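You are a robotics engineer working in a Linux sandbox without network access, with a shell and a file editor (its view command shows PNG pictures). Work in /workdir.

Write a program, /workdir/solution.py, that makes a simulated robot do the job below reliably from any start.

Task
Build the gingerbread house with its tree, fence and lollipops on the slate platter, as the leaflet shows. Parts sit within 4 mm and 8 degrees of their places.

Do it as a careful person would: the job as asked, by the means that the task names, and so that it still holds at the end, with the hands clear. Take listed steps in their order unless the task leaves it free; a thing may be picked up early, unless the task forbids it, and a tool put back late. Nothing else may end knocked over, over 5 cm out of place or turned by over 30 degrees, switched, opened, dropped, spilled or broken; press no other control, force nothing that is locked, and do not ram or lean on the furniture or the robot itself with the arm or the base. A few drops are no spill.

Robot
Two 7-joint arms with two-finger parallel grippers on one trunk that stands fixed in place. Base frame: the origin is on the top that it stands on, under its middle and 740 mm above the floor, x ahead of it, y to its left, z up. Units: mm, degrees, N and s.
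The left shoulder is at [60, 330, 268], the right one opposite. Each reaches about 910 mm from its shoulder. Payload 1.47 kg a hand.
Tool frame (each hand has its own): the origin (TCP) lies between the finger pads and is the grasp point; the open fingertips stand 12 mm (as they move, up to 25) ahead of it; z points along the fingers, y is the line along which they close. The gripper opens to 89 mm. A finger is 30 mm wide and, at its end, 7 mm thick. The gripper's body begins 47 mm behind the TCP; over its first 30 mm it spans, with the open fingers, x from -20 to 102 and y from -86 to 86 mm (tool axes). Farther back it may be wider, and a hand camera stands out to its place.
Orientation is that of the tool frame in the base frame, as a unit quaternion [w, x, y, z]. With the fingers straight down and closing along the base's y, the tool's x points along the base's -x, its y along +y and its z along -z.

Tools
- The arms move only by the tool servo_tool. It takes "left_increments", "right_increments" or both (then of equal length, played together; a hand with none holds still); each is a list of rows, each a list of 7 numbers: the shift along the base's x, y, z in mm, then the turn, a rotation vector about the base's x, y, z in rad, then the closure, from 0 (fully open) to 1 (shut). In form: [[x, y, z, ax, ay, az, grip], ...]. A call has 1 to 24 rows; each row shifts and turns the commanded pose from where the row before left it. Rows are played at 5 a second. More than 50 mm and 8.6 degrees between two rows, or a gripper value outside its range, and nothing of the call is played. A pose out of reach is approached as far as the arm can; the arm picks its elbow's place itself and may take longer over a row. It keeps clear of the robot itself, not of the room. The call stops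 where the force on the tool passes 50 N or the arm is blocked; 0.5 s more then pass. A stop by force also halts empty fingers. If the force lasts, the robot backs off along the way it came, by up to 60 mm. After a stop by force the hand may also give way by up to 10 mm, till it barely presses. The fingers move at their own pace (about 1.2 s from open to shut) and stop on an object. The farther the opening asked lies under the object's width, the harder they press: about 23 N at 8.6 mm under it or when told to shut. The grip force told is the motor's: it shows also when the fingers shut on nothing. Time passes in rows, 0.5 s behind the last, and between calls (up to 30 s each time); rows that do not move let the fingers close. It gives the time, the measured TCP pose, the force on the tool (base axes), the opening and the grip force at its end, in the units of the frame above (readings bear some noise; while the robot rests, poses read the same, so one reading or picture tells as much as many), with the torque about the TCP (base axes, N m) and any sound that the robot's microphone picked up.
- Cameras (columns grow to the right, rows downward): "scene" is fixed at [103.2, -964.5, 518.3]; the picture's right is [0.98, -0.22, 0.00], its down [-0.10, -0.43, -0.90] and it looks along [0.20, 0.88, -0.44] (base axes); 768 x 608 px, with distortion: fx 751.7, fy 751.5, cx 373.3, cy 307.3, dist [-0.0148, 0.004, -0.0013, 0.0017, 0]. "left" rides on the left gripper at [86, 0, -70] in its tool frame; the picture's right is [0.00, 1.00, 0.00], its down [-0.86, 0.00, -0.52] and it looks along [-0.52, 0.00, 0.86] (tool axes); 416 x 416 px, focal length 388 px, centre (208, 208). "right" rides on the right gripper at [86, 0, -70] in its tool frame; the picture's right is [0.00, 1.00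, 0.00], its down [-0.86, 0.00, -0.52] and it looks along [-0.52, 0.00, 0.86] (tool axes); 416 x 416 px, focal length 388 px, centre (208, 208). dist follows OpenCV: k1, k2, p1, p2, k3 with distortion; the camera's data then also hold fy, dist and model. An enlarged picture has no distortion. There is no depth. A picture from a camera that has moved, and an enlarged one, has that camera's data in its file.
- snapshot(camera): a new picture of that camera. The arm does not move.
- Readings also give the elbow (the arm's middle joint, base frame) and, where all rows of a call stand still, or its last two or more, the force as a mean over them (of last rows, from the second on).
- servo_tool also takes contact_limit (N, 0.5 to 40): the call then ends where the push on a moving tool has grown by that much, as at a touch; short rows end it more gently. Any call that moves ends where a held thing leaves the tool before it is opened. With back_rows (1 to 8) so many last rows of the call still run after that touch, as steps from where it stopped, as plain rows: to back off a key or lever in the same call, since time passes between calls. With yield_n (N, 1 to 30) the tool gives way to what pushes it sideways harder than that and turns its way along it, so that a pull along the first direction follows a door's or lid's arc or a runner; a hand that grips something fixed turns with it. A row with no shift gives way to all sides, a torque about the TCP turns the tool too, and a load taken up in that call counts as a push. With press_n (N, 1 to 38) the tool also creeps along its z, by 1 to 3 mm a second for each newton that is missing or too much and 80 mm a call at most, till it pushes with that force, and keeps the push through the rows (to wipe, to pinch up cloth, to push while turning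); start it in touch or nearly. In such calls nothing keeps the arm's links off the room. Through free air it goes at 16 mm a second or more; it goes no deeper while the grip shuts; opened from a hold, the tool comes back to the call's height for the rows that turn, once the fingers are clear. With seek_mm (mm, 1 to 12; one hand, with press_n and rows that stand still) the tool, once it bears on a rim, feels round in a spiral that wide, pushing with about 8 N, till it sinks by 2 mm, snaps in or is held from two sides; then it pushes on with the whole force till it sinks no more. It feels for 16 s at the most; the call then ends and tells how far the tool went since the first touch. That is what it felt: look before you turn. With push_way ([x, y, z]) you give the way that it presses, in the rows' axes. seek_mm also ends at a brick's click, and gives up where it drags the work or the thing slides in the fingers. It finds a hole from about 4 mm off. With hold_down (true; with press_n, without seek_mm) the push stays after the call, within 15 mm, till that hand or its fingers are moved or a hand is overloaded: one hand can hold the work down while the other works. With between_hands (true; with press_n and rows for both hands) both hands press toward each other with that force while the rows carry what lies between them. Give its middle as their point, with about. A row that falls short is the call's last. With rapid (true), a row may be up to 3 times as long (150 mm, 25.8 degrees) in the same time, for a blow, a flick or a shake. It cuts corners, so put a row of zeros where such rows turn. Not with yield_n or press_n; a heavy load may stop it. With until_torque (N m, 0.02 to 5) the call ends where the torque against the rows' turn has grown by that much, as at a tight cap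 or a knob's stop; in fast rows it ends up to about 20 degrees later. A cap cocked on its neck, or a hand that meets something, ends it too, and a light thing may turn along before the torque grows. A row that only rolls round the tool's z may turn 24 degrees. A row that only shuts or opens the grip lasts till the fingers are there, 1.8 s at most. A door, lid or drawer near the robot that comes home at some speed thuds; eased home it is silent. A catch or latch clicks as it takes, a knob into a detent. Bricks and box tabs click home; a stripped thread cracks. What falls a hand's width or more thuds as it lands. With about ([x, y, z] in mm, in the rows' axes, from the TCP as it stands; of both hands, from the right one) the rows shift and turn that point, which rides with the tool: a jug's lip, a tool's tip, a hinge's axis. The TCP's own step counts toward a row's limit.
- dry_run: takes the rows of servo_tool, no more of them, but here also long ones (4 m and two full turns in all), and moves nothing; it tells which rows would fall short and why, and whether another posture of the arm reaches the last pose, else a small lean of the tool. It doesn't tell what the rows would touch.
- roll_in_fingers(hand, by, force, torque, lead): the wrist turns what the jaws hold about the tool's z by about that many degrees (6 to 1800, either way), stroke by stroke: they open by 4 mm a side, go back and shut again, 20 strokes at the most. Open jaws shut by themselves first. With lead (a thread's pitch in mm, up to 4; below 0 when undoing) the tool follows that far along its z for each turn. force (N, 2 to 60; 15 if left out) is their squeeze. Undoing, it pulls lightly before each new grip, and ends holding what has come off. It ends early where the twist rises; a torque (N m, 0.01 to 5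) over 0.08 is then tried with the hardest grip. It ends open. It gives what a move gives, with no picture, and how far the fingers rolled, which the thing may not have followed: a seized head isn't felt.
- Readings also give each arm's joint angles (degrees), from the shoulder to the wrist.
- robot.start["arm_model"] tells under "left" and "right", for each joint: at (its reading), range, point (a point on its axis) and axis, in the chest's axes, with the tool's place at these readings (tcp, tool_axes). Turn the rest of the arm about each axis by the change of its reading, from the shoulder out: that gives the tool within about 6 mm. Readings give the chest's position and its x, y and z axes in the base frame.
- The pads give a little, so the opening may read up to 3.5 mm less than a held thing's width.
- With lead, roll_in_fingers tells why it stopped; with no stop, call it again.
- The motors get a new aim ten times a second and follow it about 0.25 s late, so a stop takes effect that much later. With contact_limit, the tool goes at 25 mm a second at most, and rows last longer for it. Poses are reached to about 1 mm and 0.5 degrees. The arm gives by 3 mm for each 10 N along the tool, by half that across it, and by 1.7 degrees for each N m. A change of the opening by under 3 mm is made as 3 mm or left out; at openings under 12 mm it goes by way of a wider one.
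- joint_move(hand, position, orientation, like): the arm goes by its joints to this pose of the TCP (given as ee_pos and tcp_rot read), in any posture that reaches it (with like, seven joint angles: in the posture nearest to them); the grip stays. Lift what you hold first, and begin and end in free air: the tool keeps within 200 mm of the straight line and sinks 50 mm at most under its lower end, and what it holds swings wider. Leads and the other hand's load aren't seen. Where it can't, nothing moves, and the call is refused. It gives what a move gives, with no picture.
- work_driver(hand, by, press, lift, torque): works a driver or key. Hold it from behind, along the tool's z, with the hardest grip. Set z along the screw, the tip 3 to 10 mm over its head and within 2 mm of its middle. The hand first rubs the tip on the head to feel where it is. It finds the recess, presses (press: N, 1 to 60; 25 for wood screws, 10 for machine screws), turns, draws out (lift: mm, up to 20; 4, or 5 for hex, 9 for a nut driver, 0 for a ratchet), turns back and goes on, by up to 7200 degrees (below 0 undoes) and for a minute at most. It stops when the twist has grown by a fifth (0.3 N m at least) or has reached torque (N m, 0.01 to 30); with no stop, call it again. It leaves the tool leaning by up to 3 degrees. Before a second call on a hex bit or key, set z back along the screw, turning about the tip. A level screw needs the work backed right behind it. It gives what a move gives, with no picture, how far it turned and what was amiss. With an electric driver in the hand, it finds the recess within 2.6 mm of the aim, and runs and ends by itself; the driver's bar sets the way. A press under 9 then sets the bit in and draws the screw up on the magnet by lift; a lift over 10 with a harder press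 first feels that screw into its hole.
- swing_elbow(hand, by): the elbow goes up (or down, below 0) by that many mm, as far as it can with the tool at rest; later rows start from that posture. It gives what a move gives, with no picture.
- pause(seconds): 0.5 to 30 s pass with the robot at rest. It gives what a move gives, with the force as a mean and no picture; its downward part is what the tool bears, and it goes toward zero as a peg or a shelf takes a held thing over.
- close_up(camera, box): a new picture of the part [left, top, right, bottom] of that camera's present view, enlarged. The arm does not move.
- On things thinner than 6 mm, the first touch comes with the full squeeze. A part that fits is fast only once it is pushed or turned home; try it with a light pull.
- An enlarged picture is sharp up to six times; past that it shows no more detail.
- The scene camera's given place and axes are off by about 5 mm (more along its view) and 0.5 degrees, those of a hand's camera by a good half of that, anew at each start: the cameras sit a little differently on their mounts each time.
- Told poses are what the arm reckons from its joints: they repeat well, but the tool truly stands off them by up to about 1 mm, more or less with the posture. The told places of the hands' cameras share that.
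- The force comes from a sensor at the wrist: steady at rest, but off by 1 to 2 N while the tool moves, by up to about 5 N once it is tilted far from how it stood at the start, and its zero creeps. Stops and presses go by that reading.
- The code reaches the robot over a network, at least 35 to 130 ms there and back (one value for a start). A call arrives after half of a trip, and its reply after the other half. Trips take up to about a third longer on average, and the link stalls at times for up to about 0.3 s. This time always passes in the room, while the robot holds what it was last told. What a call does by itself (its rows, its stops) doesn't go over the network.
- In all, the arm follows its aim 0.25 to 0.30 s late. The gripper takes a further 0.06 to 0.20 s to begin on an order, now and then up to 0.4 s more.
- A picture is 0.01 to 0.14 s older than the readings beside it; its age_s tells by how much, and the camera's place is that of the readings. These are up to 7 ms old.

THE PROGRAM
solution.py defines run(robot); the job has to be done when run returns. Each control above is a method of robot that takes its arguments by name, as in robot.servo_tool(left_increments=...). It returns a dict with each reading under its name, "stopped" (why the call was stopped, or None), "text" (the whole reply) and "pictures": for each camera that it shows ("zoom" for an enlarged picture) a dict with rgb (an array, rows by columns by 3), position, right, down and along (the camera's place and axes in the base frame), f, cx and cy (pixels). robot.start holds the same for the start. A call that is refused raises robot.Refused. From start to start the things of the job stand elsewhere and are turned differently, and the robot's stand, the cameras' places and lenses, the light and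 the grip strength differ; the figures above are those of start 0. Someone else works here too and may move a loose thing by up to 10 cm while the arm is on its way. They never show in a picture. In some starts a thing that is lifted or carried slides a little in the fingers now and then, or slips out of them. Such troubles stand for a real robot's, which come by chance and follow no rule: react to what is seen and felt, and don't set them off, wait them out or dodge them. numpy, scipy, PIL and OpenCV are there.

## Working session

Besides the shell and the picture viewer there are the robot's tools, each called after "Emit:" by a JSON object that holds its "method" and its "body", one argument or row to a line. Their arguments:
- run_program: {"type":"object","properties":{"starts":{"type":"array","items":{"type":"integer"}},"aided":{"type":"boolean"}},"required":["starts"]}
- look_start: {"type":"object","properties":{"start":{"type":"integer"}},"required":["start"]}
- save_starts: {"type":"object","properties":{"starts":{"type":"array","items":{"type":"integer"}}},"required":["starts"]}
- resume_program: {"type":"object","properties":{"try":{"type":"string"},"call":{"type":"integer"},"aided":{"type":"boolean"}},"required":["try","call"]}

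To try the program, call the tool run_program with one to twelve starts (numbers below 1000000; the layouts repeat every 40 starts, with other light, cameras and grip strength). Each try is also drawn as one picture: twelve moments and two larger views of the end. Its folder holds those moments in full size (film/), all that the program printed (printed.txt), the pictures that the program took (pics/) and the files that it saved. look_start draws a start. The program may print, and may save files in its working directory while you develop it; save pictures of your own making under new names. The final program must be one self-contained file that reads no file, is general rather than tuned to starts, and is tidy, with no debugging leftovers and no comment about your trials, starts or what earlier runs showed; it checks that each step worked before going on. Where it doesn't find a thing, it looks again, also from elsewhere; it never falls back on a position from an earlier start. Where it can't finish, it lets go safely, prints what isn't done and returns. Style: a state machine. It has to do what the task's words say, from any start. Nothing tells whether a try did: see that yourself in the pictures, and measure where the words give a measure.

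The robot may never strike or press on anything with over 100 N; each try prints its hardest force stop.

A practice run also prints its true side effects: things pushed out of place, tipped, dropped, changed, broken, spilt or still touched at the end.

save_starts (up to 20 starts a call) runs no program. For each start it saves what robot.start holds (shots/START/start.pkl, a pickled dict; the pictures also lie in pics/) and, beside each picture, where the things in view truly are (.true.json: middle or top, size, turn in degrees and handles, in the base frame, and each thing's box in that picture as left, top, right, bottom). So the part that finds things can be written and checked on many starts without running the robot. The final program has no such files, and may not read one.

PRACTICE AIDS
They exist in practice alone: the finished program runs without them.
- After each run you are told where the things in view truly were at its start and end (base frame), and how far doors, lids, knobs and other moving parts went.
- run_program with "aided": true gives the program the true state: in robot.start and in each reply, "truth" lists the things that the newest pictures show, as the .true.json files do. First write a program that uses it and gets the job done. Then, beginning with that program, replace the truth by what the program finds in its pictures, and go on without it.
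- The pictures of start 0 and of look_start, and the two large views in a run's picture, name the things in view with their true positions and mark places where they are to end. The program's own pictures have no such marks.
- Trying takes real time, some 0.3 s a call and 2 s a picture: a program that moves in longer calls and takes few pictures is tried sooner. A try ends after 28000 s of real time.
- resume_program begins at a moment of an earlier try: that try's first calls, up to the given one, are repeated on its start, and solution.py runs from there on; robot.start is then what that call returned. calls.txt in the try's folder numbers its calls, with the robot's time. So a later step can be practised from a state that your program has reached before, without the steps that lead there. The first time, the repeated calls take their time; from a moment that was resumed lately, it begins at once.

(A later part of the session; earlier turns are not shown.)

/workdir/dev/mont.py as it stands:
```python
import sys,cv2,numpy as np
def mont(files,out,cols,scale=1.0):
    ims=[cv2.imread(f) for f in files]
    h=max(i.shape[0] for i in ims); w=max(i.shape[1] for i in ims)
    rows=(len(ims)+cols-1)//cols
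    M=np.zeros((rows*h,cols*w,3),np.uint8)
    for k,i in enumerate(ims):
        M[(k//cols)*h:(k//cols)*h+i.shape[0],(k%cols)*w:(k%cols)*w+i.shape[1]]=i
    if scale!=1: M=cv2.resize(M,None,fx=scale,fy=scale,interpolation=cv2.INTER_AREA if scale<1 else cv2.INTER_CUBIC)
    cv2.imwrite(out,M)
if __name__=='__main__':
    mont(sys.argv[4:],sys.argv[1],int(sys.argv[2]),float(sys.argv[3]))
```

View /workdir/dev/m1.png

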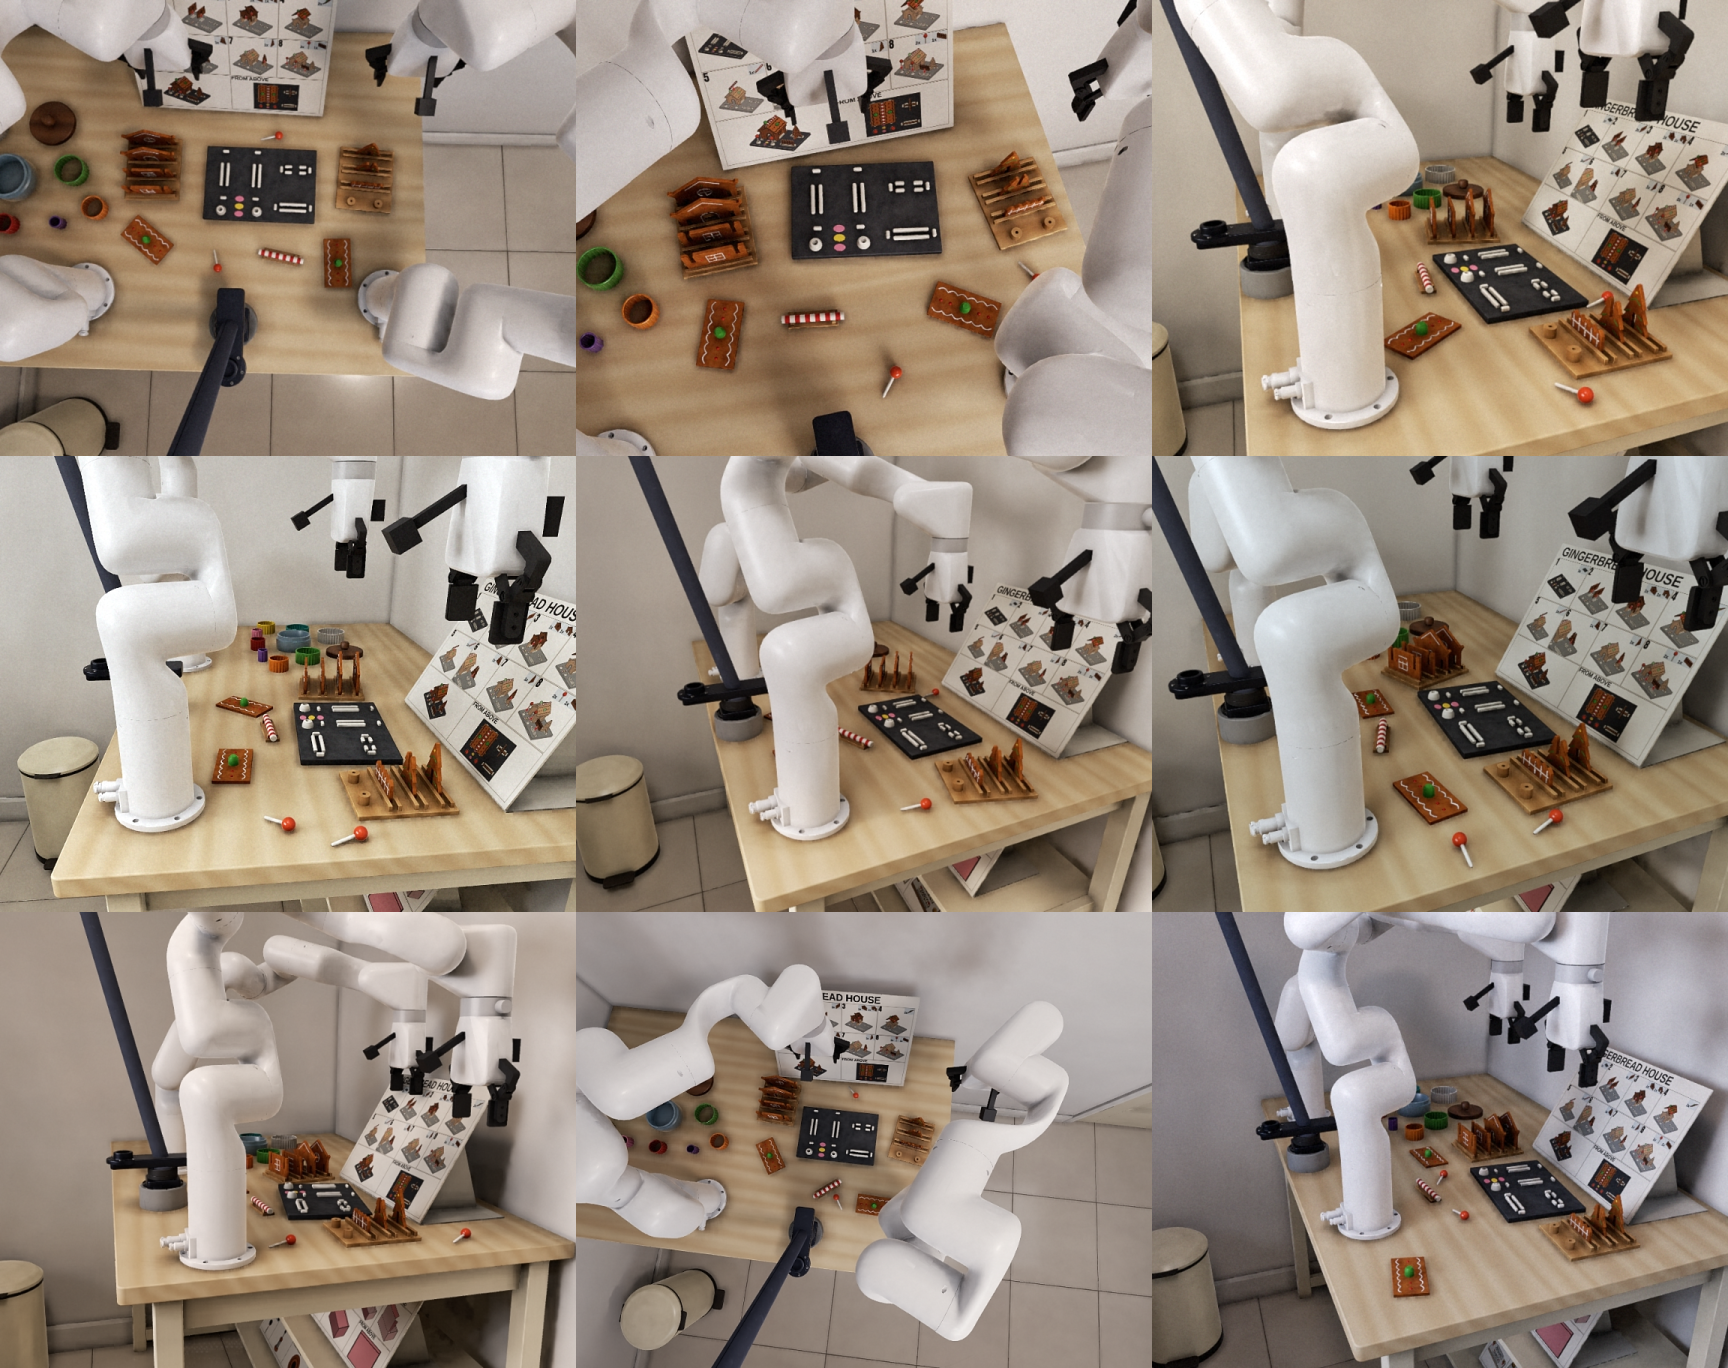

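```bash
cd /workdir; python3 - <<'E'
import json,pickle,numpy as np
for s in range(30):
    seen={}
    for c in ['scene','left','right']:
        t=json.load(open(f'shots/{s}/pics/000_{c}.true.json'))['things']
        for x in t:
            seen[(x['name'],tuple(x['centre']))]=x
    out=[]
    for (n,c),x in seen.items():
        k={'gingerbread roof panel':'R','orange lollipop':'L','striped candy stick':'S','slate platter':'P','fence biscuit':'F'}.get(n)
        if k: out.append(f"{k}({c[0]:.0f},{c[1]:.0f},{x['yaw']:.0f}"+(f",t{x['tilt']},z{c[2]:.0f})" if k=='L' else ')'))
    print(s,' '.join(out))
E
```

```text
0 P(383,-109,-90) R(109,56,-175) R(233,-358,91) S(215,-131,-21) F(386,-332,-90) L(489,-454,160,t78,z6) L(217,-240,144,t80,z6)
1 P(398,-120,-90) R(116,3,12) R(179,-320,151) S(238,-160,7) F(386,-332,-90) L(395,-414,-22,t92,z10) L(268,-310,-6,t80,z6)
2 P(310,-47,-91) R(178,203,142) R(136,-223,92) S(147,-97,-11) F(308,-283,-94) L(135,46,-77,t80,z6) L(423,-70,12,t80,z6)
3 P(404,-117,-99) R(238,152,73) R(201,-239,148) S(233,3,-8) F(346,-380,-83) L(111,-98,51,t80,z6) L(238,-361,-64,t80,z6)
4 P(370,-110,-90) R(186,-233,122) S(243,-73,-9) F(386,-332,-90) L(314,-418,22,t80,z6) L(474,-234,-127,t80,z6)
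5 P(372,-116,-95) R(195,25,50) R(167,-225,174) S(237,-102,3) F(386,-332,-90) L(310,-436,107,t80,z6) L(223,-392,47,t80,z6)
6 P(368,-122,-88) R(113,11,29) R(79,-170,-176) S(212,-138,26) F(356,-352,-106) L(482,4,96,t80,z6) L(223,-384,78,t80,z6)
7 P(393,-111,-94) R(223,20,-2) R(209,-303,-172) S(199,-121,-21) F(368,-328,-87) L(327,-422,108,t80,z6) L(204,-428,173,t80,z6)
8 P(336,-62,-101) R(165,100,-175) S(195,-89,7) F(336,-282,-90) L(178,-307,103,t80,z6) L(499,-357,121,t80,z6)
9 P(311,-57,-90) R(220,152,122) R(101,-197,178) S(136,-45,37) F(303,-295,-100) L(465,-88,-49,t80,z6) L(100,-85,119,t80,z6)
10 P(415,-314,-96) R(282,-70,-177) R(76,-531,-15) S(214,-252,5) F(415,-532,-93) L(266,-199,139,t80,z6) L(241,-366,13,t80,z6)
11 P(329,-47,-91) R(112,88,99) R(223,-321,65) S(193,-42,4) F(417,-296,-94) L(159,-152,-147,t80,z6) L(112,-214,138,t80,z6)
12 P(370,-310,-90) R(145,-466,-156) S(246,-303,2) F(361,-568,-102) L(248,-432,-48,t80,z6) L(166,-317,38,t80,z6)
13 P(370,-110,-90) R(143,52,101) R(192,-332,64) S(240,-200,-10) F(378,-349,-94) L(176,-161,-67,t80,z6) L(418,-286,121,t93,z10)
14 P(402,-317,-88) R(150,-96,127) R(170,-488,103) S(210,-271,10) F(387,-565,-94) L(195,-402,117,t80,z6) L(164,-589,-125,t80,z6)
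15 P(369,-112,-93) R(136,215,102) R(113,-97,-174) F(237,-339,-119) L(492,-400,42,t80,z6) L(415,-353,117,t80,z6)
16 P(362,-122,-93) R(151,81,-74) R(226,-327,88) S(226,-173,-16) F(384,-348,-84) L(152,-140,-12,t80,z6) L(126,-257,-138,t80,z6)
17 P(367,-115,-89) R(200,61,-69) R(191,-340,-172) S(226,-46,-35) F(360,-328,-91) L(494,-340,9,t80,z6) L(489,-217,34,t80,z6)
18 P(379,-294,-93) R(192,-100,-29) R(175,-507,-85) S(218,-400,-18) F(361,-535,-87) L(348,-449,-23,t80,z6) L(264,-649,-108,t80,z6)
19 P(341,-68,-96) R(111,178,45) R(177,-301,154) S(167,-41,-34) F(409,-292,-105) L(380,-319,169,t80,z15) L(177,-176,32,t80,z6)
20 P(370,-110,-90) R(188,176,136) R(254,-333,44) S(219,-191,31) F(389,-317,-92) L(94,-24,123,t80,z6) L(486,-110,100,t80,z6)
21 P(393,-308,-85) R(179,-119,-169) R(138,-533,-31) S(225,-270,16) F(409,-570,-92) L(153,-438,-103,t80,z6) L(270,-395,-75,t80,z6)
22 P(361,-311,-89) R(69,-164,-109) R(230,-588,-104) S(201,-340,-8) F(382,-518,-89) L(148,-473,-64,t80,z6) L(447,-641,153,t80,z6)
23 P(377,-299,-88) R(190,-163,-166) R(162,-582,-87) S(227,-355,24) F(370,-536,-92) L(337,-537,34,t80,z14) L(225,-445,-19,t80,z6)
24 P(398,-47,-88) R(185,101,-133) R(153,-180,-168) S(265,-98,21) F(373,-271,-96) L(520,-385,162,t80,z6) L(269,-190,-87,t80,z6)
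25 P(310,-41,-90) R(105,163,37) R(193,-253,89) S(162,21,-1) F(365,-307,-89) L(406,-366,31,t114,z16) L(143,-123,173,t80,z6)
26 P(313,-60,-89) R(150,160,-84) R(230,-279,-174) S(154,-107,-6) F(344,-286,-87) L(75,-4,136,t80,z6) L(432,5,39,t80,z6)
27 P(407,-112,-89) R(213,76,180) R(198,-306,-33) S(236,-167,-31) F(350,-378,-92) L(272,-68,-153,t80,z6) L(509,-385,138,t80,z6)
28 P(373,-305,-81) R(61,-197,127) R(240,-527,57) S(228,-306,12) F(380,-528,-92) L(160,-405,169,t80,z6) L(570,-591,-115,t80,z6)
29 P(341,-68,-84) R(138,166,50) R(177,-258,-30) S(186,-84,15) F(341,-295,-91) L(461,-242,3,t80,z6) L(65,-5,22,t80,z6)
```

```bash
cd /workdir; cat > dev/base.py <<'E'
import numpy as np, cv2, time, pickle
from scipy.spatial.transform import Rotation as Rot
DOWN=np.array([[-1.,0,0],[0,1,0],[0,0,-1]])
def q2R(q): return Rot.from_quat([q[1],q[2],q[3],q[0]]).as_matrix()
def rz(a): return Rot.from_euler('z',a,degrees=True).as_matrix()
def ry(a): return Rot.from_euler('y',a,degrees=True).as_matrix()
def rx(a): return Rot.from_euler('x',a,degrees=True).as_matrix()
class B:
    def __init__(s,robot):
        s.r=robot; s.last=robot.start; s.g={'left':0.,'right':0.}; s.n=0
    def pose(s,h): return np.array(s.last[h+'_ee_pos'],float), q2R(s.last[h+'_tcp_rot'])
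    def move(s,h,p,R=None,g=None,step=40,**kw):
        p0,R0=s.pose(h)
        if R is None: R=R0
        if g is not None: s.g[h]=g
        d=np.array(p,float)-p0; rv=Rot.from_matrix(R@R0.T).as_rotvec()
        n=int(max(1,np.ceil(np.linalg.norm(d)/step),np.ceil(np.degrees(np.linalg.norm(rv))/8)))
        rows=[[*(d/n),*(rv/n),s.g[h]]]*n
        while rows:
            t=time.time()
            s.last=s.r.servo_tool(**{h+'_increments':[list(map(float,x)) for x in rows[:24]]},**kw); rows=rows[24:]
            p1,R1=s.pose(h)
            print('move',h,np.round(p,1),'->',p1,'ang err %.2f'%np.degrees(Rot.from_matrix(R@R1.T).magnitude()),s.last['stopped'],list(s.last.get('pictures',{})),'%.1fs'%(time.time()-t),s.last[h+'_joint angles'],s.last[h+'_contact_force'],s.last[h+'_width'])
            if s.last['stopped']: break
        return s.last
    def campose(s,c,along,yaw=0):
        pass
    def save(s,r,name):
        for k,p in r['pictures'].items():
            cv2.imwrite(f'{name}_{k}.png',p['rgb'][:,:,::-1])
        pickle.dump(r,open(name+'.pkl','wb'))
E
cat dev/base.py > solution.py; cat >> solution.py <<'E'
def run(robot):
    b=B(robot)
    r=b.move('left',[400,-91,340],ry(-24)@DOWN)
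    print(r['text'])
    print({k:v for k,v in r.items() if k not in('pictures','text')})
    r=robot.snapshot(camera='left'); print(r['text']); print({k:v for k,v in r.items() if k not in('pictures','text')})
    for j in range(3):
        for i in range(3):
            t=time.time()
            r=robot.close_up(camera='left',box=[i*130,j*100+20,i*130+156,j*100+176])
            print(time.time()-t,{k:(v if k!='rgb' else v.shape) for k,v in r['pictures']['zoom'].items()})
    print(r['text'])
E
```

```text
(no output)
```

Emit:
{"method": "run_program", "body": {
  "starts": [0],
  "aided": true
}}

```text
start 0: the program ran to its end; ended at 2 s after 11 calls; force stops 0; side effects: none; picture: runs/004_start0/film.png
truly, at the start (base frame, mm): slate platter middle [383.0, -109.0, 12.0], turned -90.0 degrees; gingerbread side wall middle [360.0, 117.0, 36.0], turned -96.0 degrees; gingerbread side wall middle [398.0, 113.0, 36.0], turned -96.0 degrees; gingerbread door gable middle [435.0, 108.0, 52.0], turned -96.0 degrees; gingerbread back gable middle [473.0, 104.0, 52.0], turned -96.0 degrees; gingerbread roof panel middle [109.0, 56.0, 11.0], turned -175.0 degrees; gingerbread roof panel middle [233.0, -358.0, 11.0], turned 91.0 degrees; striped candy stick middle [215.0, -131.0, 12.0], turned -21.0 degrees; forked tree biscuit middle [424.0, -332.0, 37.0], turned -90.0 degrees; pointed tree biscuit middle [462.0, -332.0, 45.0], turned -90.0 degrees; fence biscuit middle [386.0, -332.0, 26.0], turned -90.0 degrees; orange lollipop middle [489.0, -454.0, 6.0], turned 160.0 degrees; orange lollipop middle [217.0, -240.0, 6.0], turned 144.0 degrees; gingerbread leaflet middle [626.0, -91.0, 133.0], turned -86.0 degrees; wall biscuit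 holder middle [416.0, 110.0, 9.0], turned -96.0 degrees; stick rest middle [215.0, -131.0, 6.0], turned -111.0 degrees
truly, at the end (base frame, mm): slate platter middle [383.0, -109.0, 12.0], turned -90.0 degrees; gingerbread side wall middle [360.0, 117.0, 36.0], turned -96.0 degrees; gingerbread side wall middle [398.0, 113.0, 36.0], turned -96.0 degrees; gingerbread door gable middle [435.0, 108.0, 52.0], turned -96.0 degrees; gingerbread back gable middle [473.0, 104.0, 52.0], turned -96.0 degrees; gingerbread roof panel middle [109.0, 56.0, 11.0], turned -175.0 degrees; gingerbread roof panel middle [233.0, -358.0, 11.0], turned 91.0 degrees; striped candy stick middle [215.0, -131.0, 12.0], turned -21.0 degrees; forked tree biscuit middle [424.0, -332.0, 37.0], turned -90.0 degrees; pointed tree biscuit middle [462.0, -332.0, 45.0], turned -90.0 degrees; fence biscuit middle [386.0, -332.0, 26.0], turned -90.0 degrees; orange lollipop middle [489.0, -454.0, 6.0], turned 160.0 degrees; orange lollipop middle [217.0, -240.0, 6.0], turned 144.0 degrees; gingerbread leaflet middle [626.0, -91.0, 133.0], turned -86.0 degrees; stick rest middle [215.0, -131.0, 6.0], turned -111.0 degrees; garden biscuit holder middle [405.0, -332.0, 12.0], turned -90.0 degrees
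291.6, -91.4, 368.5]), 'right': array([1.1e-03, 1.0e+00, 1.0e-04]), 'down': array([ 5.688e-01, -8.000e-04,  8.226e-01]), 'along': array([ 0.8226, -0.0009, -0.5688]), 'f': 1034.6, 'cx': 554.7, 'cy': 501.3, 'age_s': 0.019, 'rgb': (416, 416, 3)}
0.29297685623168945 {'position': array([291.6, -91.4, 368.5]), 'right': array([1.2e-03, 1.0e+00, 2.0e-04]), 'down': array([ 0.5689, -0.0009,  0.8225]), 'along': array([ 0.8225, -0.0009, -0.5689]), 'f': 1034.6, 'cx': 208.0, 'cy': 501.3, 'age_s': 0.036, 'rgb': (416, 416, 3)}
0.3436858654022217 {'position': array([291.6, -91.4, 368.5]), 'right': array([1.3e-03, 1.0e+00, 2.0e-04]), 'down': array([ 0.5689, -0.001 ,  0.8225]), 'along': array([ 0.8225, -0.001 , -0.5689]), 'f': 1034.6, 'cx': -138.7, 'cy': 501.3, 'age_s': 0.02, 'rgb': (416, 416, 3)}
0.277008056640625 {'position': array([291.6, -91.4, 368.5]), 'right': array([1.4e-03, 1.0e+00, 2.0e-04]), 'down': array([ 0.569 , -0.001 ,  0.8224]), 'along': array([ 0.8224, -0.001 , -0.569 ]), 'f': 1034.6, 'cx': 554.7, 'cy': 234.7, 'age_s': 0.046, 'rgb': (416, 416, 3)}
0.2478640079498291 {'position': array([291.7, -91.4, 368.5]), 'right': array([1.4e-03, 1.0e+00, 1.0e-04]), 'down': array([ 0.5691, -0.0009,  0.8224]), 'along': array([ 0.8224, -0.001 , -0.5691]), 'f': 1034.6, 'cx': 208.0, 'cy': 234.7, 'age_s': 0.02, 'rgb': (416, 416, 3)}
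0.24796485900878906 {'position': array([291.7, -91.4, 368.5]), 'right': array([1.4e-03, 1.0e+00, 1.0e-04]), 'down': array([ 0.5691, -0.0009,  0.8223]), 'along': array([ 0.8223, -0.0011, -0.5691]), 'f': 1034.6, 'cx': -138.7, 'cy': 234.7, 'age_s': 0.047, 'rgb': (416, 416, 3)}
0.24968409538269043 {'position': array([291.7, -91.4, 368.5]), 'right': array([0.0013, 1.    , 0.    ]), 'down': array([ 5.692e-01, -8.000e-04,  8.223e-01]), 'along': array([ 0.8223, -0.0011, -0.5692]), 'f': 1034.6, 'cx': 554.7, 'cy': -32.0, 'age_s': 0.04, 'rgb': (416, 416, 3)}
0.2822132110595703 {'position': array([291.7, -91.4, 368.5]), 'right': array([0.0013, 1.    , 0.    ]), 'down': array([ 5.692e-01, -8.000e-04,  8.223e-01]), 'along': array([ 0.8223, -0.0011, -0.5692]), 'f': 1034.6, 'cx': 208.0, 'cy': -32.0, 'age_s': 0.047, 'rgb': (416, 416, 3)}
0.24292659759521484 {'position': array([291.8, -91.4, 368.5]), 'right': array([ 1.3e-03,  1.0e+00, -1.0e-04]), 'down': array([ 5.693e-01, -7.000e-04,  8.222e-01]), 'along': array([ 0.8222, -0.0011, -0.5693]), 'f': 1034.6, 'cx': -138.7, 'cy': -32.0, 'age_s': 0.041, 'rgb': (416, 416, 3)}
2.67 times; it has an f, cx and cy of its own
```

```bash
cd /workdir; ls -R runs/004_start0; head -c 5000 runs/004_start0/printed.txt; cat runs/004_start0/calls.txt
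```

```text
runs/004_start0:
calls.txt
film
film.png
pics
printed.txt
solution.py

runs/004_start0/film:
00_0s.png
01_0s.png
02_0s.png
03_0s.png
04_0s.png
05_0s.png
06_2s.png
07_2s.png
08_2s.png
09_2s.png
10_2s.png
11_2s.png

runs/004_start0/pics:
000_left.json
000_left.png
000_right.json
000_right.png
000_scene.json
000_scene.png
002_left.json
002_left.png
003_zoom.json
003_zoom.png
004_zoom.json
004_zoom.png
005_zoom.json
005_zoom.png
006_zoom.json
006_zoom.png
007_zoom.json
007_zoom.png
008_zoom.json
008_zoom.png
009_zoom.json
009_zoom.png
010_zoom.json
010_zoom.png
011_zoom.json
011_zoom.png
move left [400 -91 340] -> [400.  -91.5 340.6] ang err 0.24 None [] 0.5s [49.8, 1.3, 9.3, 102.5, -23.0, 65.1, -113.1] [0.3, 0.5, 0.1] 88.7
time: 1.5
left_ee_pos: [400.0, -91.5, 340.6]
left_tcp_rot: [0.21, 0.0, 0.978, 0.0]
left_contact_force: [0.3, 0.5, 0.1]
left_ft_torque: [-0.05, 0.04, -0.05]
left_width: 88.7
left_finger_force: 0.1
left_joint angles: [49.8, 1.3, 9.3, 102.5, -23.0, 65.1, -113.1]
left_elbow: [90.9, 279.9, 559.9]
right_ee_pos: [378.1, -519.4, 346.4]
right_tcp_rot: [0.0, 0.0, 1.0, 0.0]
right_contact_force: [-0.1, 0.0, 0.1]
right_ft_torque: [0.0, -0.01, 0.0]
right_width: 88.7
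right_finger_force: 0.1
right_joint angles: [-61.7, -23.5, 24.6, 118.1, 9.6, 83.5, 139.9]
right_elbow: [45.1, -256.0, 556.1]
left joints allow a turn about the tool's z of: [60.0, -280.0]
chest position: [-0.1, 0.0, 267.8]
chest axes: [[1.0, 0.0, 0.0], [0.0, 1.0, 0.0], [0.0, 0.0, 1.0]]
{'stopped': None, 'time': 1.5, 'left_ee_pos': [400.0, -91.5, 340.6], 'left_tcp_rot': [0.21, 0.0, 0.978, 0.0], 'left_contact_force': [0.3, 0.5, 0.1], 'left_ft_torque': [-0.05, 0.04, -0.05], 'left_width': 88.7, 'left_finger_force': 0.1, 'left_joint angles': [49.8, 1.3, 9.3, 102.5, -23.0, 65.1, -113.1], 'left_elbow': [90.9, 279.9, 559.9], 'right_ee_pos': [378.1, -519.4, 346.4], 'right_tcp_rot': [0.0, 0.0, 1.0, 0.0], 'right_contact_force': [-0.1, 0.0, 0.1], 'right_ft_torque': [0.0, -0.01, 0.0], 'right_width': 88.7, 'right_finger_force': 0.1, 'right_joint angles': [-61.7, -23.5, 24.6, 118.1, 9.6, 83.5, 139.9], 'right_elbow': [45.1, -256.0, 556.1], "left joints allow a turn about the tool's z of": [60.0, -280.0], 'chest position': [-0.1, 0.0, 267.8], 'chest axes': [[1.0, 0.0, 0.0], [0.0, 1.0, 0.0], [0.0, 0.0, 1.0]], 'truth': [{'name': 'slate platter', 'centre': [383.0, -109.0, 12.0], 'size': [250.0, 170.0, 24.0], 'yaw': -90.0, 'tilt': 0, 'foot_top_z': [0.0, 24.0]}, {'name': 'gingerbread side wall', 'centre': [360.0, 117.0, 36.0], 'size': [100.0, 6.0, 56.0], 'yaw': -96.0, 'tilt': 0, 'foot_top_z': [8.0, 64.0]}, {'name': 'gingerbread side wall', 'centre': [398.0, 113.0, 36.0], 'size': [100.0, 6.0, 56.0], 'yaw': -96.0, 'tilt': 0, 'foot_top_z': [8.0, 64.0]}, {'name': 'gingerbread door gable', 'centre': [435.0, 108.0, 52.0], 'size': [118.0, 6.0, 87.0], 'yaw': -96.0, 'tilt': 0, 'foot_top_z': [8.0, 95.0]}, {'name': 'gingerbread back gable', 'centre': [473.0, 104.0, 52.0], 'size': [118.0, 6.0, 87.0], 'yaw':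 -96.0, 'tilt': 0, 'foot_top_z': [8.0, 95.0]}, {'name': 'gingerbread roof panel', 'centre': [109.0, 56.0, 11.0], 'size': [59.0, 108.0, 21.0], 'yaw': -175.0, 'tilt': 0, 'foot_top_z': [0.0, 21.0]}, {'name': 'gingerbread roof panel', 'centre': [233.0, -358.0, 11.0], 'size': [59.0, 108.0, 21.0], 'yaw': 91.0, 'tilt': 0, 'foot_top_z': [0.0, 21.0]}, {'name': 'striped candy stick', 'centre': [215.0, -131.0, 12.0], 'size': [12.0, 100.0, 12.0], 'yaw': -21.0, 'tilt': 0, 'foot_top_z': [6.0, 18.0]}, {'name': 'forked tree biscuit', 'centre': [424.0, -332.0, 37.0], 'size': [56.0, 6.0, 58.0], 'yaw': -90.0, 'tilt': 0, 'foot_top_z': [8.0, 66.0]}, {'name': 'pointed tree biscuit', 'centre': [462.0, -332.0, 45.0], 'size': [56.0, 6.0, 74.0], 'yaw': -90.0, 'tilt': 0, 'foot_top_z': [8.0, 82.0]}, {'name': 'fence biscuit', 'centre': [386.0, -332.0, 26.0], 'size': [70.0, 6.0, 35.0], 'yaw': -90.0, 'tilt': 0, 'foot_top_z': [8.0, 43.0]}, {'name': 'orange lollipop', 'centre': [489.0, -454.0, 6.0], 'size': [19.0, 19.0, 52.0], 'yaw': 160.0, 'tilt': 78, 'foot_top_z': [-10.0, 22.0]}, {'name': 'orange lollipop', 'centre': [217.0, -240.0, 6.0], 'size': [19.0, 19.0, 52.0], 'yaw': 144.0, 'tilt': 80, 'foot_top_z': [-9.0, 22.0]}, {'name': 'gingerbread leaflet', 'centre': [626.0, -91.0, 133.0], 'size': [420.0, 193.0, 265.0], 'yaw': -86.0, 'tilt': 0, 'foot_top_z': [0.0, 265.0]}, {'name': 'stick rest', 'centre': [215.0, -131.0, 6.0], 'size': [80.0, 26.0, 12.0], 'yaw': -111.0, 'tilt': 0, 'foot_top_z': [0.0, 12.0]}, {'name': 'garden biscuit holder', 'centre': [405.0, -332.0, 12.0], 'size': [124.0, 145.0, 23.0], 'yaw': -90.0, 'tilt': 0, 'foot_top_z': [0.0, 23.0]}]}
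taken
{'stopped': None, 'taken': '', 'truth': [{'name': 'slate platter', 'centre': [383.0, -109.0, 12.0], 'size': [250.0, 170.0, 24.0], 'yaw': -90.0, 'tilt': 0, 'foot_top_z': [0.0, 24.0]}, {'name': 'gingerbread side wall', 'centre': [360.0, 117.0, 36.0], 'size': [100.0, 6.0, 56.0], 'yaw': -96.0, 'tilt': 0, 'foot_top_z': [8.0, 64.0]}, {'name': 'gingerbread side wall', 'centre': [398.0, 113.0, 36.0], 'size': [100.0, 6.0, 56.0], 'yaw': -96.0, 'tilt': 0, 'foot_top_z': [8.0, 64.0]}, {'name': 'gingerbread door gable', 'centre': [435.0, 108.0, 52.0], 'size': [118.0, 6.0, 87.0], 'yaw': -96.0, 'tilt': 0, 'foot_top_z': [8.0, 95.0]}, {'name': 'gingerbread back gable', 'centre': [473.0, 104.0, 52.0], 'size': [118.0, 6.0, 87.0], 'yaw': -96.0, 'tilt': 0, 'foot_top_z': [8.0, 95.0]}, {'name': 'gingerbread roof panel', 'centre': [109.0, 56.0, 11.0], 'size': [59.0, 108.0, 21.0], 'yaw': -175.0, 'tilt': 0, 'foot_top_z': [0.0, 21.0]}, {'name': 'gingerbread roo1 1.5 s servo_tool
2 1.6 s snapshot
3 1.6 s close_up
4 1.7 s close_up
5 1.7 s close_up
6 1.8 s close_up
7 1.8 s close_up
8 1.9 s close_up
9 1.9 s close_up
10 2.0 s close_up
11 2.0 s close_up
```

```bash
cd /workdir; python3 - <<'E'
import cv2,json,numpy as np
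M=np.zeros((1110,1110,3),np.uint8)
for k in range(3,12):
    im=cv2.imread(f'runs/004_start0/pics/{k:03d}_zoom.png'); j=json.load(open(f'runs/004_start0/pics/{k:03d}_zoom.json'))
    x=int(round(554.7-j['cx'])); y=int(round(554.7-j['cy']))
    M[y:y+416,x:x+416]=im
M=cv2.resize(M[::-1,::-1],None,fx=1.5,fy=1.5,interpolation=cv2.INTER_CUBIC)
cv2.imwrite('dev/leaf.png',M[100:1600])
E
```

```text
(no output)
```

View /workdir/dev/leaf.png

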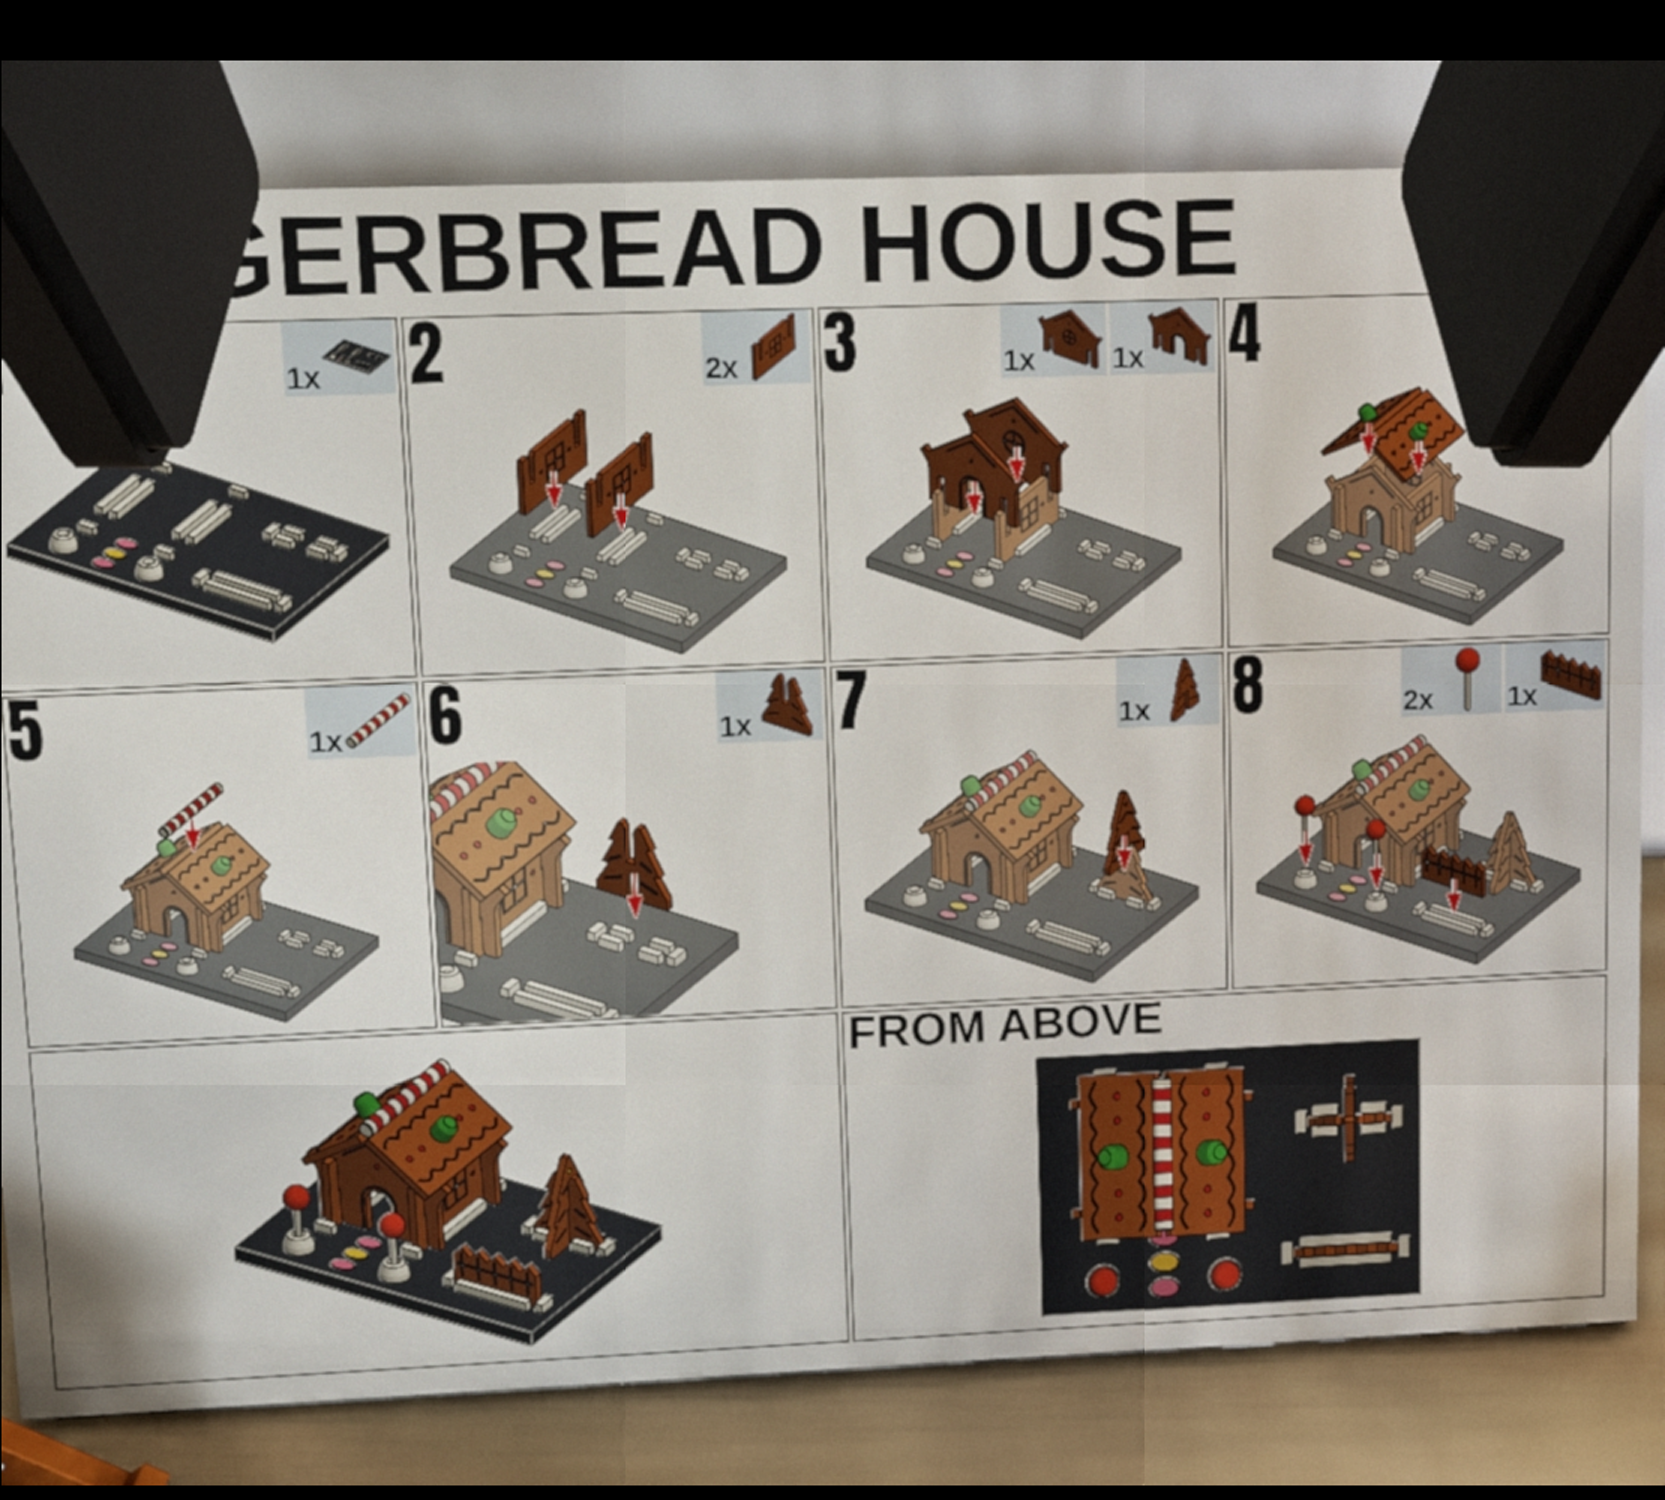

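```bash
cd /workdir; cat >> dev/base.py <<'E'
CAM_P=np.array([86.,0,-70]); 
_a=np.radians(31.2)
CAM_R=np.array([[0,1,0],[-np.cos(_a),0,-np.sin(_a)],[-np.sin(_a),0,np.cos(_a)]]).T  # columns right, down, along in tool
def view_pose(target,dist,az,el):
    """camera looks at target, heading az, pitched down by el"""
    R=rz(az)@ry(el-58.8)@DOWN
    along=R@CAM_R[:,2]
    c=np.array(target,float)-dist*along
    return c-R@CAM_P,R
def project(p,P):
    d=np.array(P,float)-p['position']
    z=d@p['along']
    return np.stack([p['cx']+p['f']*(d@p['right'])/z,p['cy']+p['f']*(d@p['down'])/z],-1)
def mosaic(robot,cam,box,n,m,name):
    x0,y0,x1,y1=box; w=(x1-x0)/n
    tiles=[]
    for j in range(m):
        for i in range(n):
            r=robot.close_up(camera=cam,box=[int(x0+i*w),int(y0+j*w),int(x0+(i+1)*w),int(y0+(j+1)*w)])
            tiles.append(r['pictures']['zoom'])
    p=dict(tiles[0])
    p['rgb']=np.vstack([np.hstack([t['rgb'] for t in tiles[j*n:(j+1)*n]]) for j in range(m)])
    cv2.imwrite(name+'.png',p['rgb'][:,:,::-1]); pickle.dump(p,open(name+'.pkl','wb'))
    return p
E
cat dev/base.py > solution.py; cat >> solution.py <<'E'
def run(robot):
    b=B(robot)
    b.move('left',[400,-91,340],ry(-24)@DOWN)
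    for k,(x,y) in enumerate([(135,150),(40,150),(30,70),(190,150),(200,50)]):
        mosaic(robot,'left',[x,y+45,x+104,y+149],2,2,f'leaf{k}')
    b.move('left',*view_pose([383,-109,10],300,0,90))
    mosaic(robot,'left',[16,58,400,346],4,3,'plat_top')
    b.move('left',*view_pose([383,-109,10],300,0,45))
    mosaic(robot,'left',[16,58,400,346],4,3,'plat_x')
    b.move('left',*view_pose([383,-109,10],280,-90,45))
    mosaic(robot,'left',[64,58,352,346],3,3,'plat_y')
    b.move('left',*view_pose([416,110,40],250,-6,90))
    mosaic(robot,'left',[64,58,352,346],3,3,'wall_top')
    b.move('left',*view_pose([416,110,40],280,-6,35))
    mosaic(robot,'left',[64,58,352,346],3,3,'wall_x')
    b.move('right',*view_pose([405,-332,30],250,0,90))
    mosaic(robot,'right',[64,58,352,346],3,3,'gard_top')
    b.move('right',*view_pose([405,-332,30],250,0,40))
    mosaic(robot,'right',[64,58,352,346],3,3,'gard_x')
E
```

```text
(no output)
```

Emit:
{"method": "run_program", "body": {
  "starts": [0]
}}

```text
start 0: the program ran to its end; ended at 25 s after 97 calls; force stops 0; side effects: none; picture: runs/005_start0/film.png
truly, at the start (base frame, mm): slate platter middle [383.0, -109.0, 12.0], turned -90.0 degrees; gingerbread side wall middle [360.0, 117.0, 36.0], turned -96.0 degrees; gingerbread side wall middle [398.0, 113.0, 36.0], turned -96.0 degrees; gingerbread door gable middle [435.0, 108.0, 52.0], turned -96.0 degrees; gingerbread back gable middle [473.0, 104.0, 52.0], turned -96.0 degrees; gingerbread roof panel middle [109.0, 56.0, 11.0], turned -175.0 degrees; gingerbread roof panel middle [233.0, -358.0, 11.0], turned 91.0 degrees; striped candy stick middle [215.0, -131.0, 12.0], turned -21.0 degrees; forked tree biscuit middle [424.0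, -332.0, 37.0], turned -90.0 degrees; pointed tree biscuit middle [462.0, -332.0, 45.0], turned -90.0 degrees; fence biscuit middle [386.0, -332.0, 26.0], turned -90.0 degrees; orange lollipop middle [489.0, -454.0, 6.0], turned 160.0 degrees; orange lollipop middle [217.0, -240.0, 6.0], turned 144.0 degrees; gingerbread leaflet middle [626.0, -91.0, 133.0], turned -86.0 degrees; wall biscuit holder middle [416.0, 110.0, 9.0], turned -96.0 degrees; stick rest middle [215.0, -131.0, 6.0], turned -111.0 degrees
truly, at the end (base frame, mm): slate platter middle [383.0, -109.0, 12.0], turned -90.0 degrees; gingerbread side wall middle [360.0, 117.0, 36.0], turned -96.0 degrees; gingerbread side wall middle [398.0, 113.0, 36.0], turned -96.0 degrees; gingerbread door gable middle [435.0, 108.0, 52.0], turned -96.0 degrees; gingerbread back gable middle [473.0, 104.0, 52.0], turned -96.0 degrees; gingerbread roof panel middle [109.0, 56.0, 11.0], turned -175.0 degrees; gingerbread roof panel middle [233.0, -358.0, 11.0], turned 91.0 degrees; striped candy stick middle [215.0, -131.0, 12.0], turned -21.0 degrees; forked tree biscuit middle [424.0, -332.0, 37.0], turned -90.0 degrees; pointed tree biscuit middle [462.0, -332.0, 45.0], turned -90.0 degrees; fence biscuit middle [386.0, -332.0, 26.0], turned -90.0 degrees; orange lollipop middle [489.0, -454.0, 6.0], turned 160.0 degrees; orange lollipop middle [217.0, -240.0, 6.0], turned 144.0 degrees; garden biscuit holder middle [405.0, -332.0, 12.0], turned -90.0 degrees; wall biscuit holder middle [416.0, 110.0, 9.0], turned -96.0 degrees; orange biscuit cutter middle [295.0, 270.0, 16.0], turned -21.0 degrees
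move left [400 -91 340] -> [400.  -91.5 340.6] ang err 0.24 None [] 0.5s [49.8, 1.3, 9.3, 102.5, -23.0, 65.1, -113.1] [0.3, 0.5, 0.1] 88.7
move left [ 420.3 -109.   205.6] -> [ 420.1 -108.7  204.8] ang err 0.36 None [] 0.7s [35.3, 42.5, 10.9, 61.7, 14.2, 99.0, -136.0] [-0.2, 0.0, 0.7] 88.7
move left [ 271.1 -109.   174.7] -> [ 271.4 -108.6  174.9] ang err 0.68 None [] 0.5s [54.7, 3.5, 14.3, 123.9, -17.8, 48.9, -99.2] [0.1, 0.2, -0.3] 88.7
move left [383.  -11.2 160.5] -> [382.  -12.9 160.9] ang err 1.12 None [] 1.3s [-34.7, 88.4, 107.0, 126.6, -79.5, 88.6, -175.6] [0.3, 0.5, 0.2] 88.7
move left [453.1 106.1 185.6] -> [452.3 105.3 186.4] ang err 0.40 None [] 0.8s [-29.4, 73.1, 95.7, 88.7, -45.6, 112.7, -117.8] [-0.5, -0.4, 0.8] 88.7
move left [294.2 122.8 171.3] -> [293.8 123.3 170.9] ang err 0.16 None [] 0.6s [-65.1, 73.5, 126.7, 161.8, -74.4, 86.9, -84.0] [0.1, 0.3, -0.2] 88.7
move right [ 442.3 -332.   175.6] -> [ 442.5 -331.6  175.3] ang err 0.44 None [] 0.9s [-113.7, -58.6, 89.0, 106.0, 39.6, 107.2, 140.3] [0.7, 0.5, 0.1] 88.7
move right [ 317.5 -332.   152.1] -> [ 326.2 -332.5  154.2] ang err 3.20 None [] 0.8s [-47.2, -74.0, 48.6, 170.4, 58.0, 69.0, 137.0] [-0.5, -0.3, 0.3] 88.7
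```

```bash
cd /workdir; ls runs/005_start0 | head -40
```

```text
calls.txt
film
film.png
gard_top.pkl
gard_top.png
gard_x.pkl
gard_x.png
leaf0.pkl
leaf0.png
leaf1.pkl
leaf1.png
leaf2.pkl
leaf2.png
leaf3.pkl
leaf3.png
leaf4.pkl
leaf4.png
pics
plat_top.pkl
plat_top.png
plat_x.pkl
plat_x.png
plat_y.pkl
plat_y.png
printed.txt
solution.py
wall_top.pkl
wall_top.png
wall_x.pkl
wall_x.png
```

View /workdir/runs/005_start0/plat_top.png

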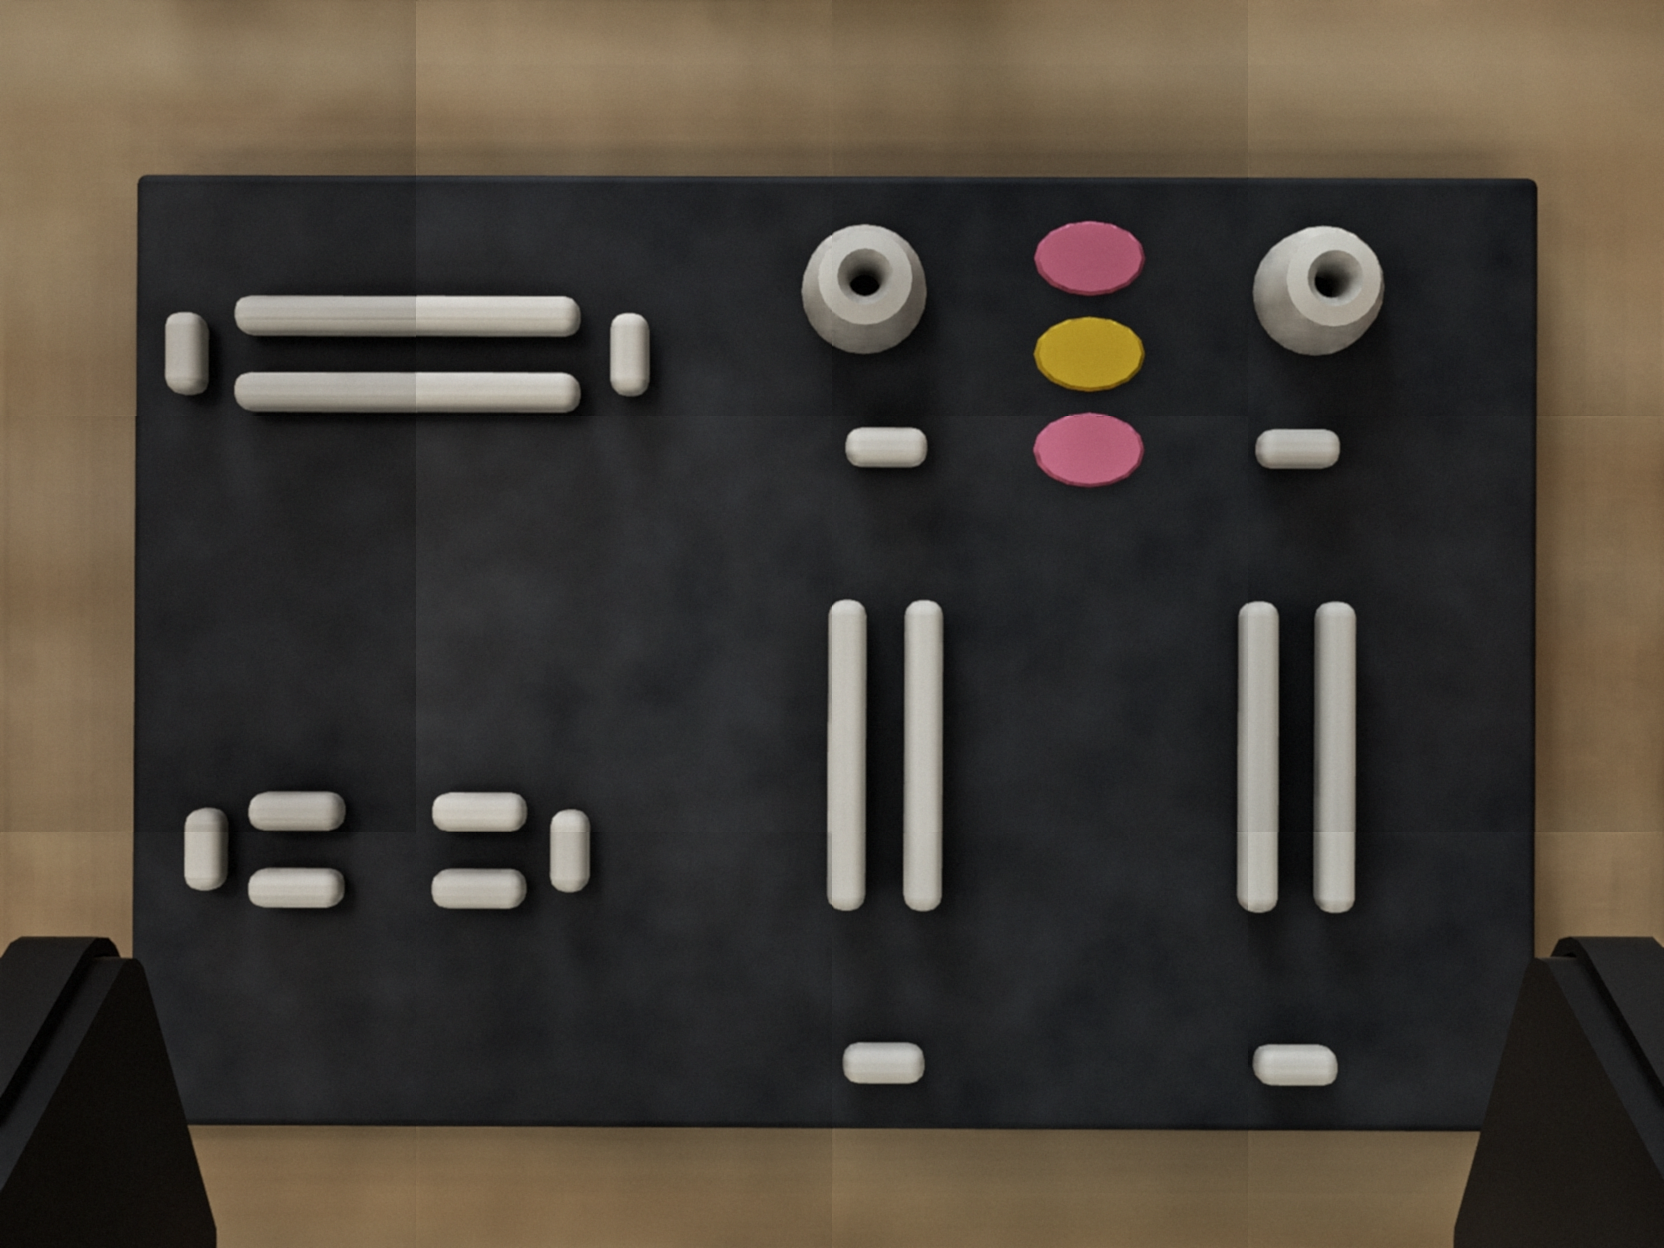

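```bash
cd /workdir; python3 dev/mont.py dev/m1.png 2 0.7 runs/005_start0/{wall_top,wall_x,gard_top,gard_x}.png; python3 - <<'E'
import cv2,numpy as np
ims=[cv2.imread(f'/workdir/runs/005_start0/leaf{k}.png')[::-1,::-1] for k in range(4)]
cv2.imwrite('/workdir/dev/m2.png',np.vstack([np.hstack(ims[:2]),np.hstack(ims[2:])]))
E
```

```text
(no output)
```

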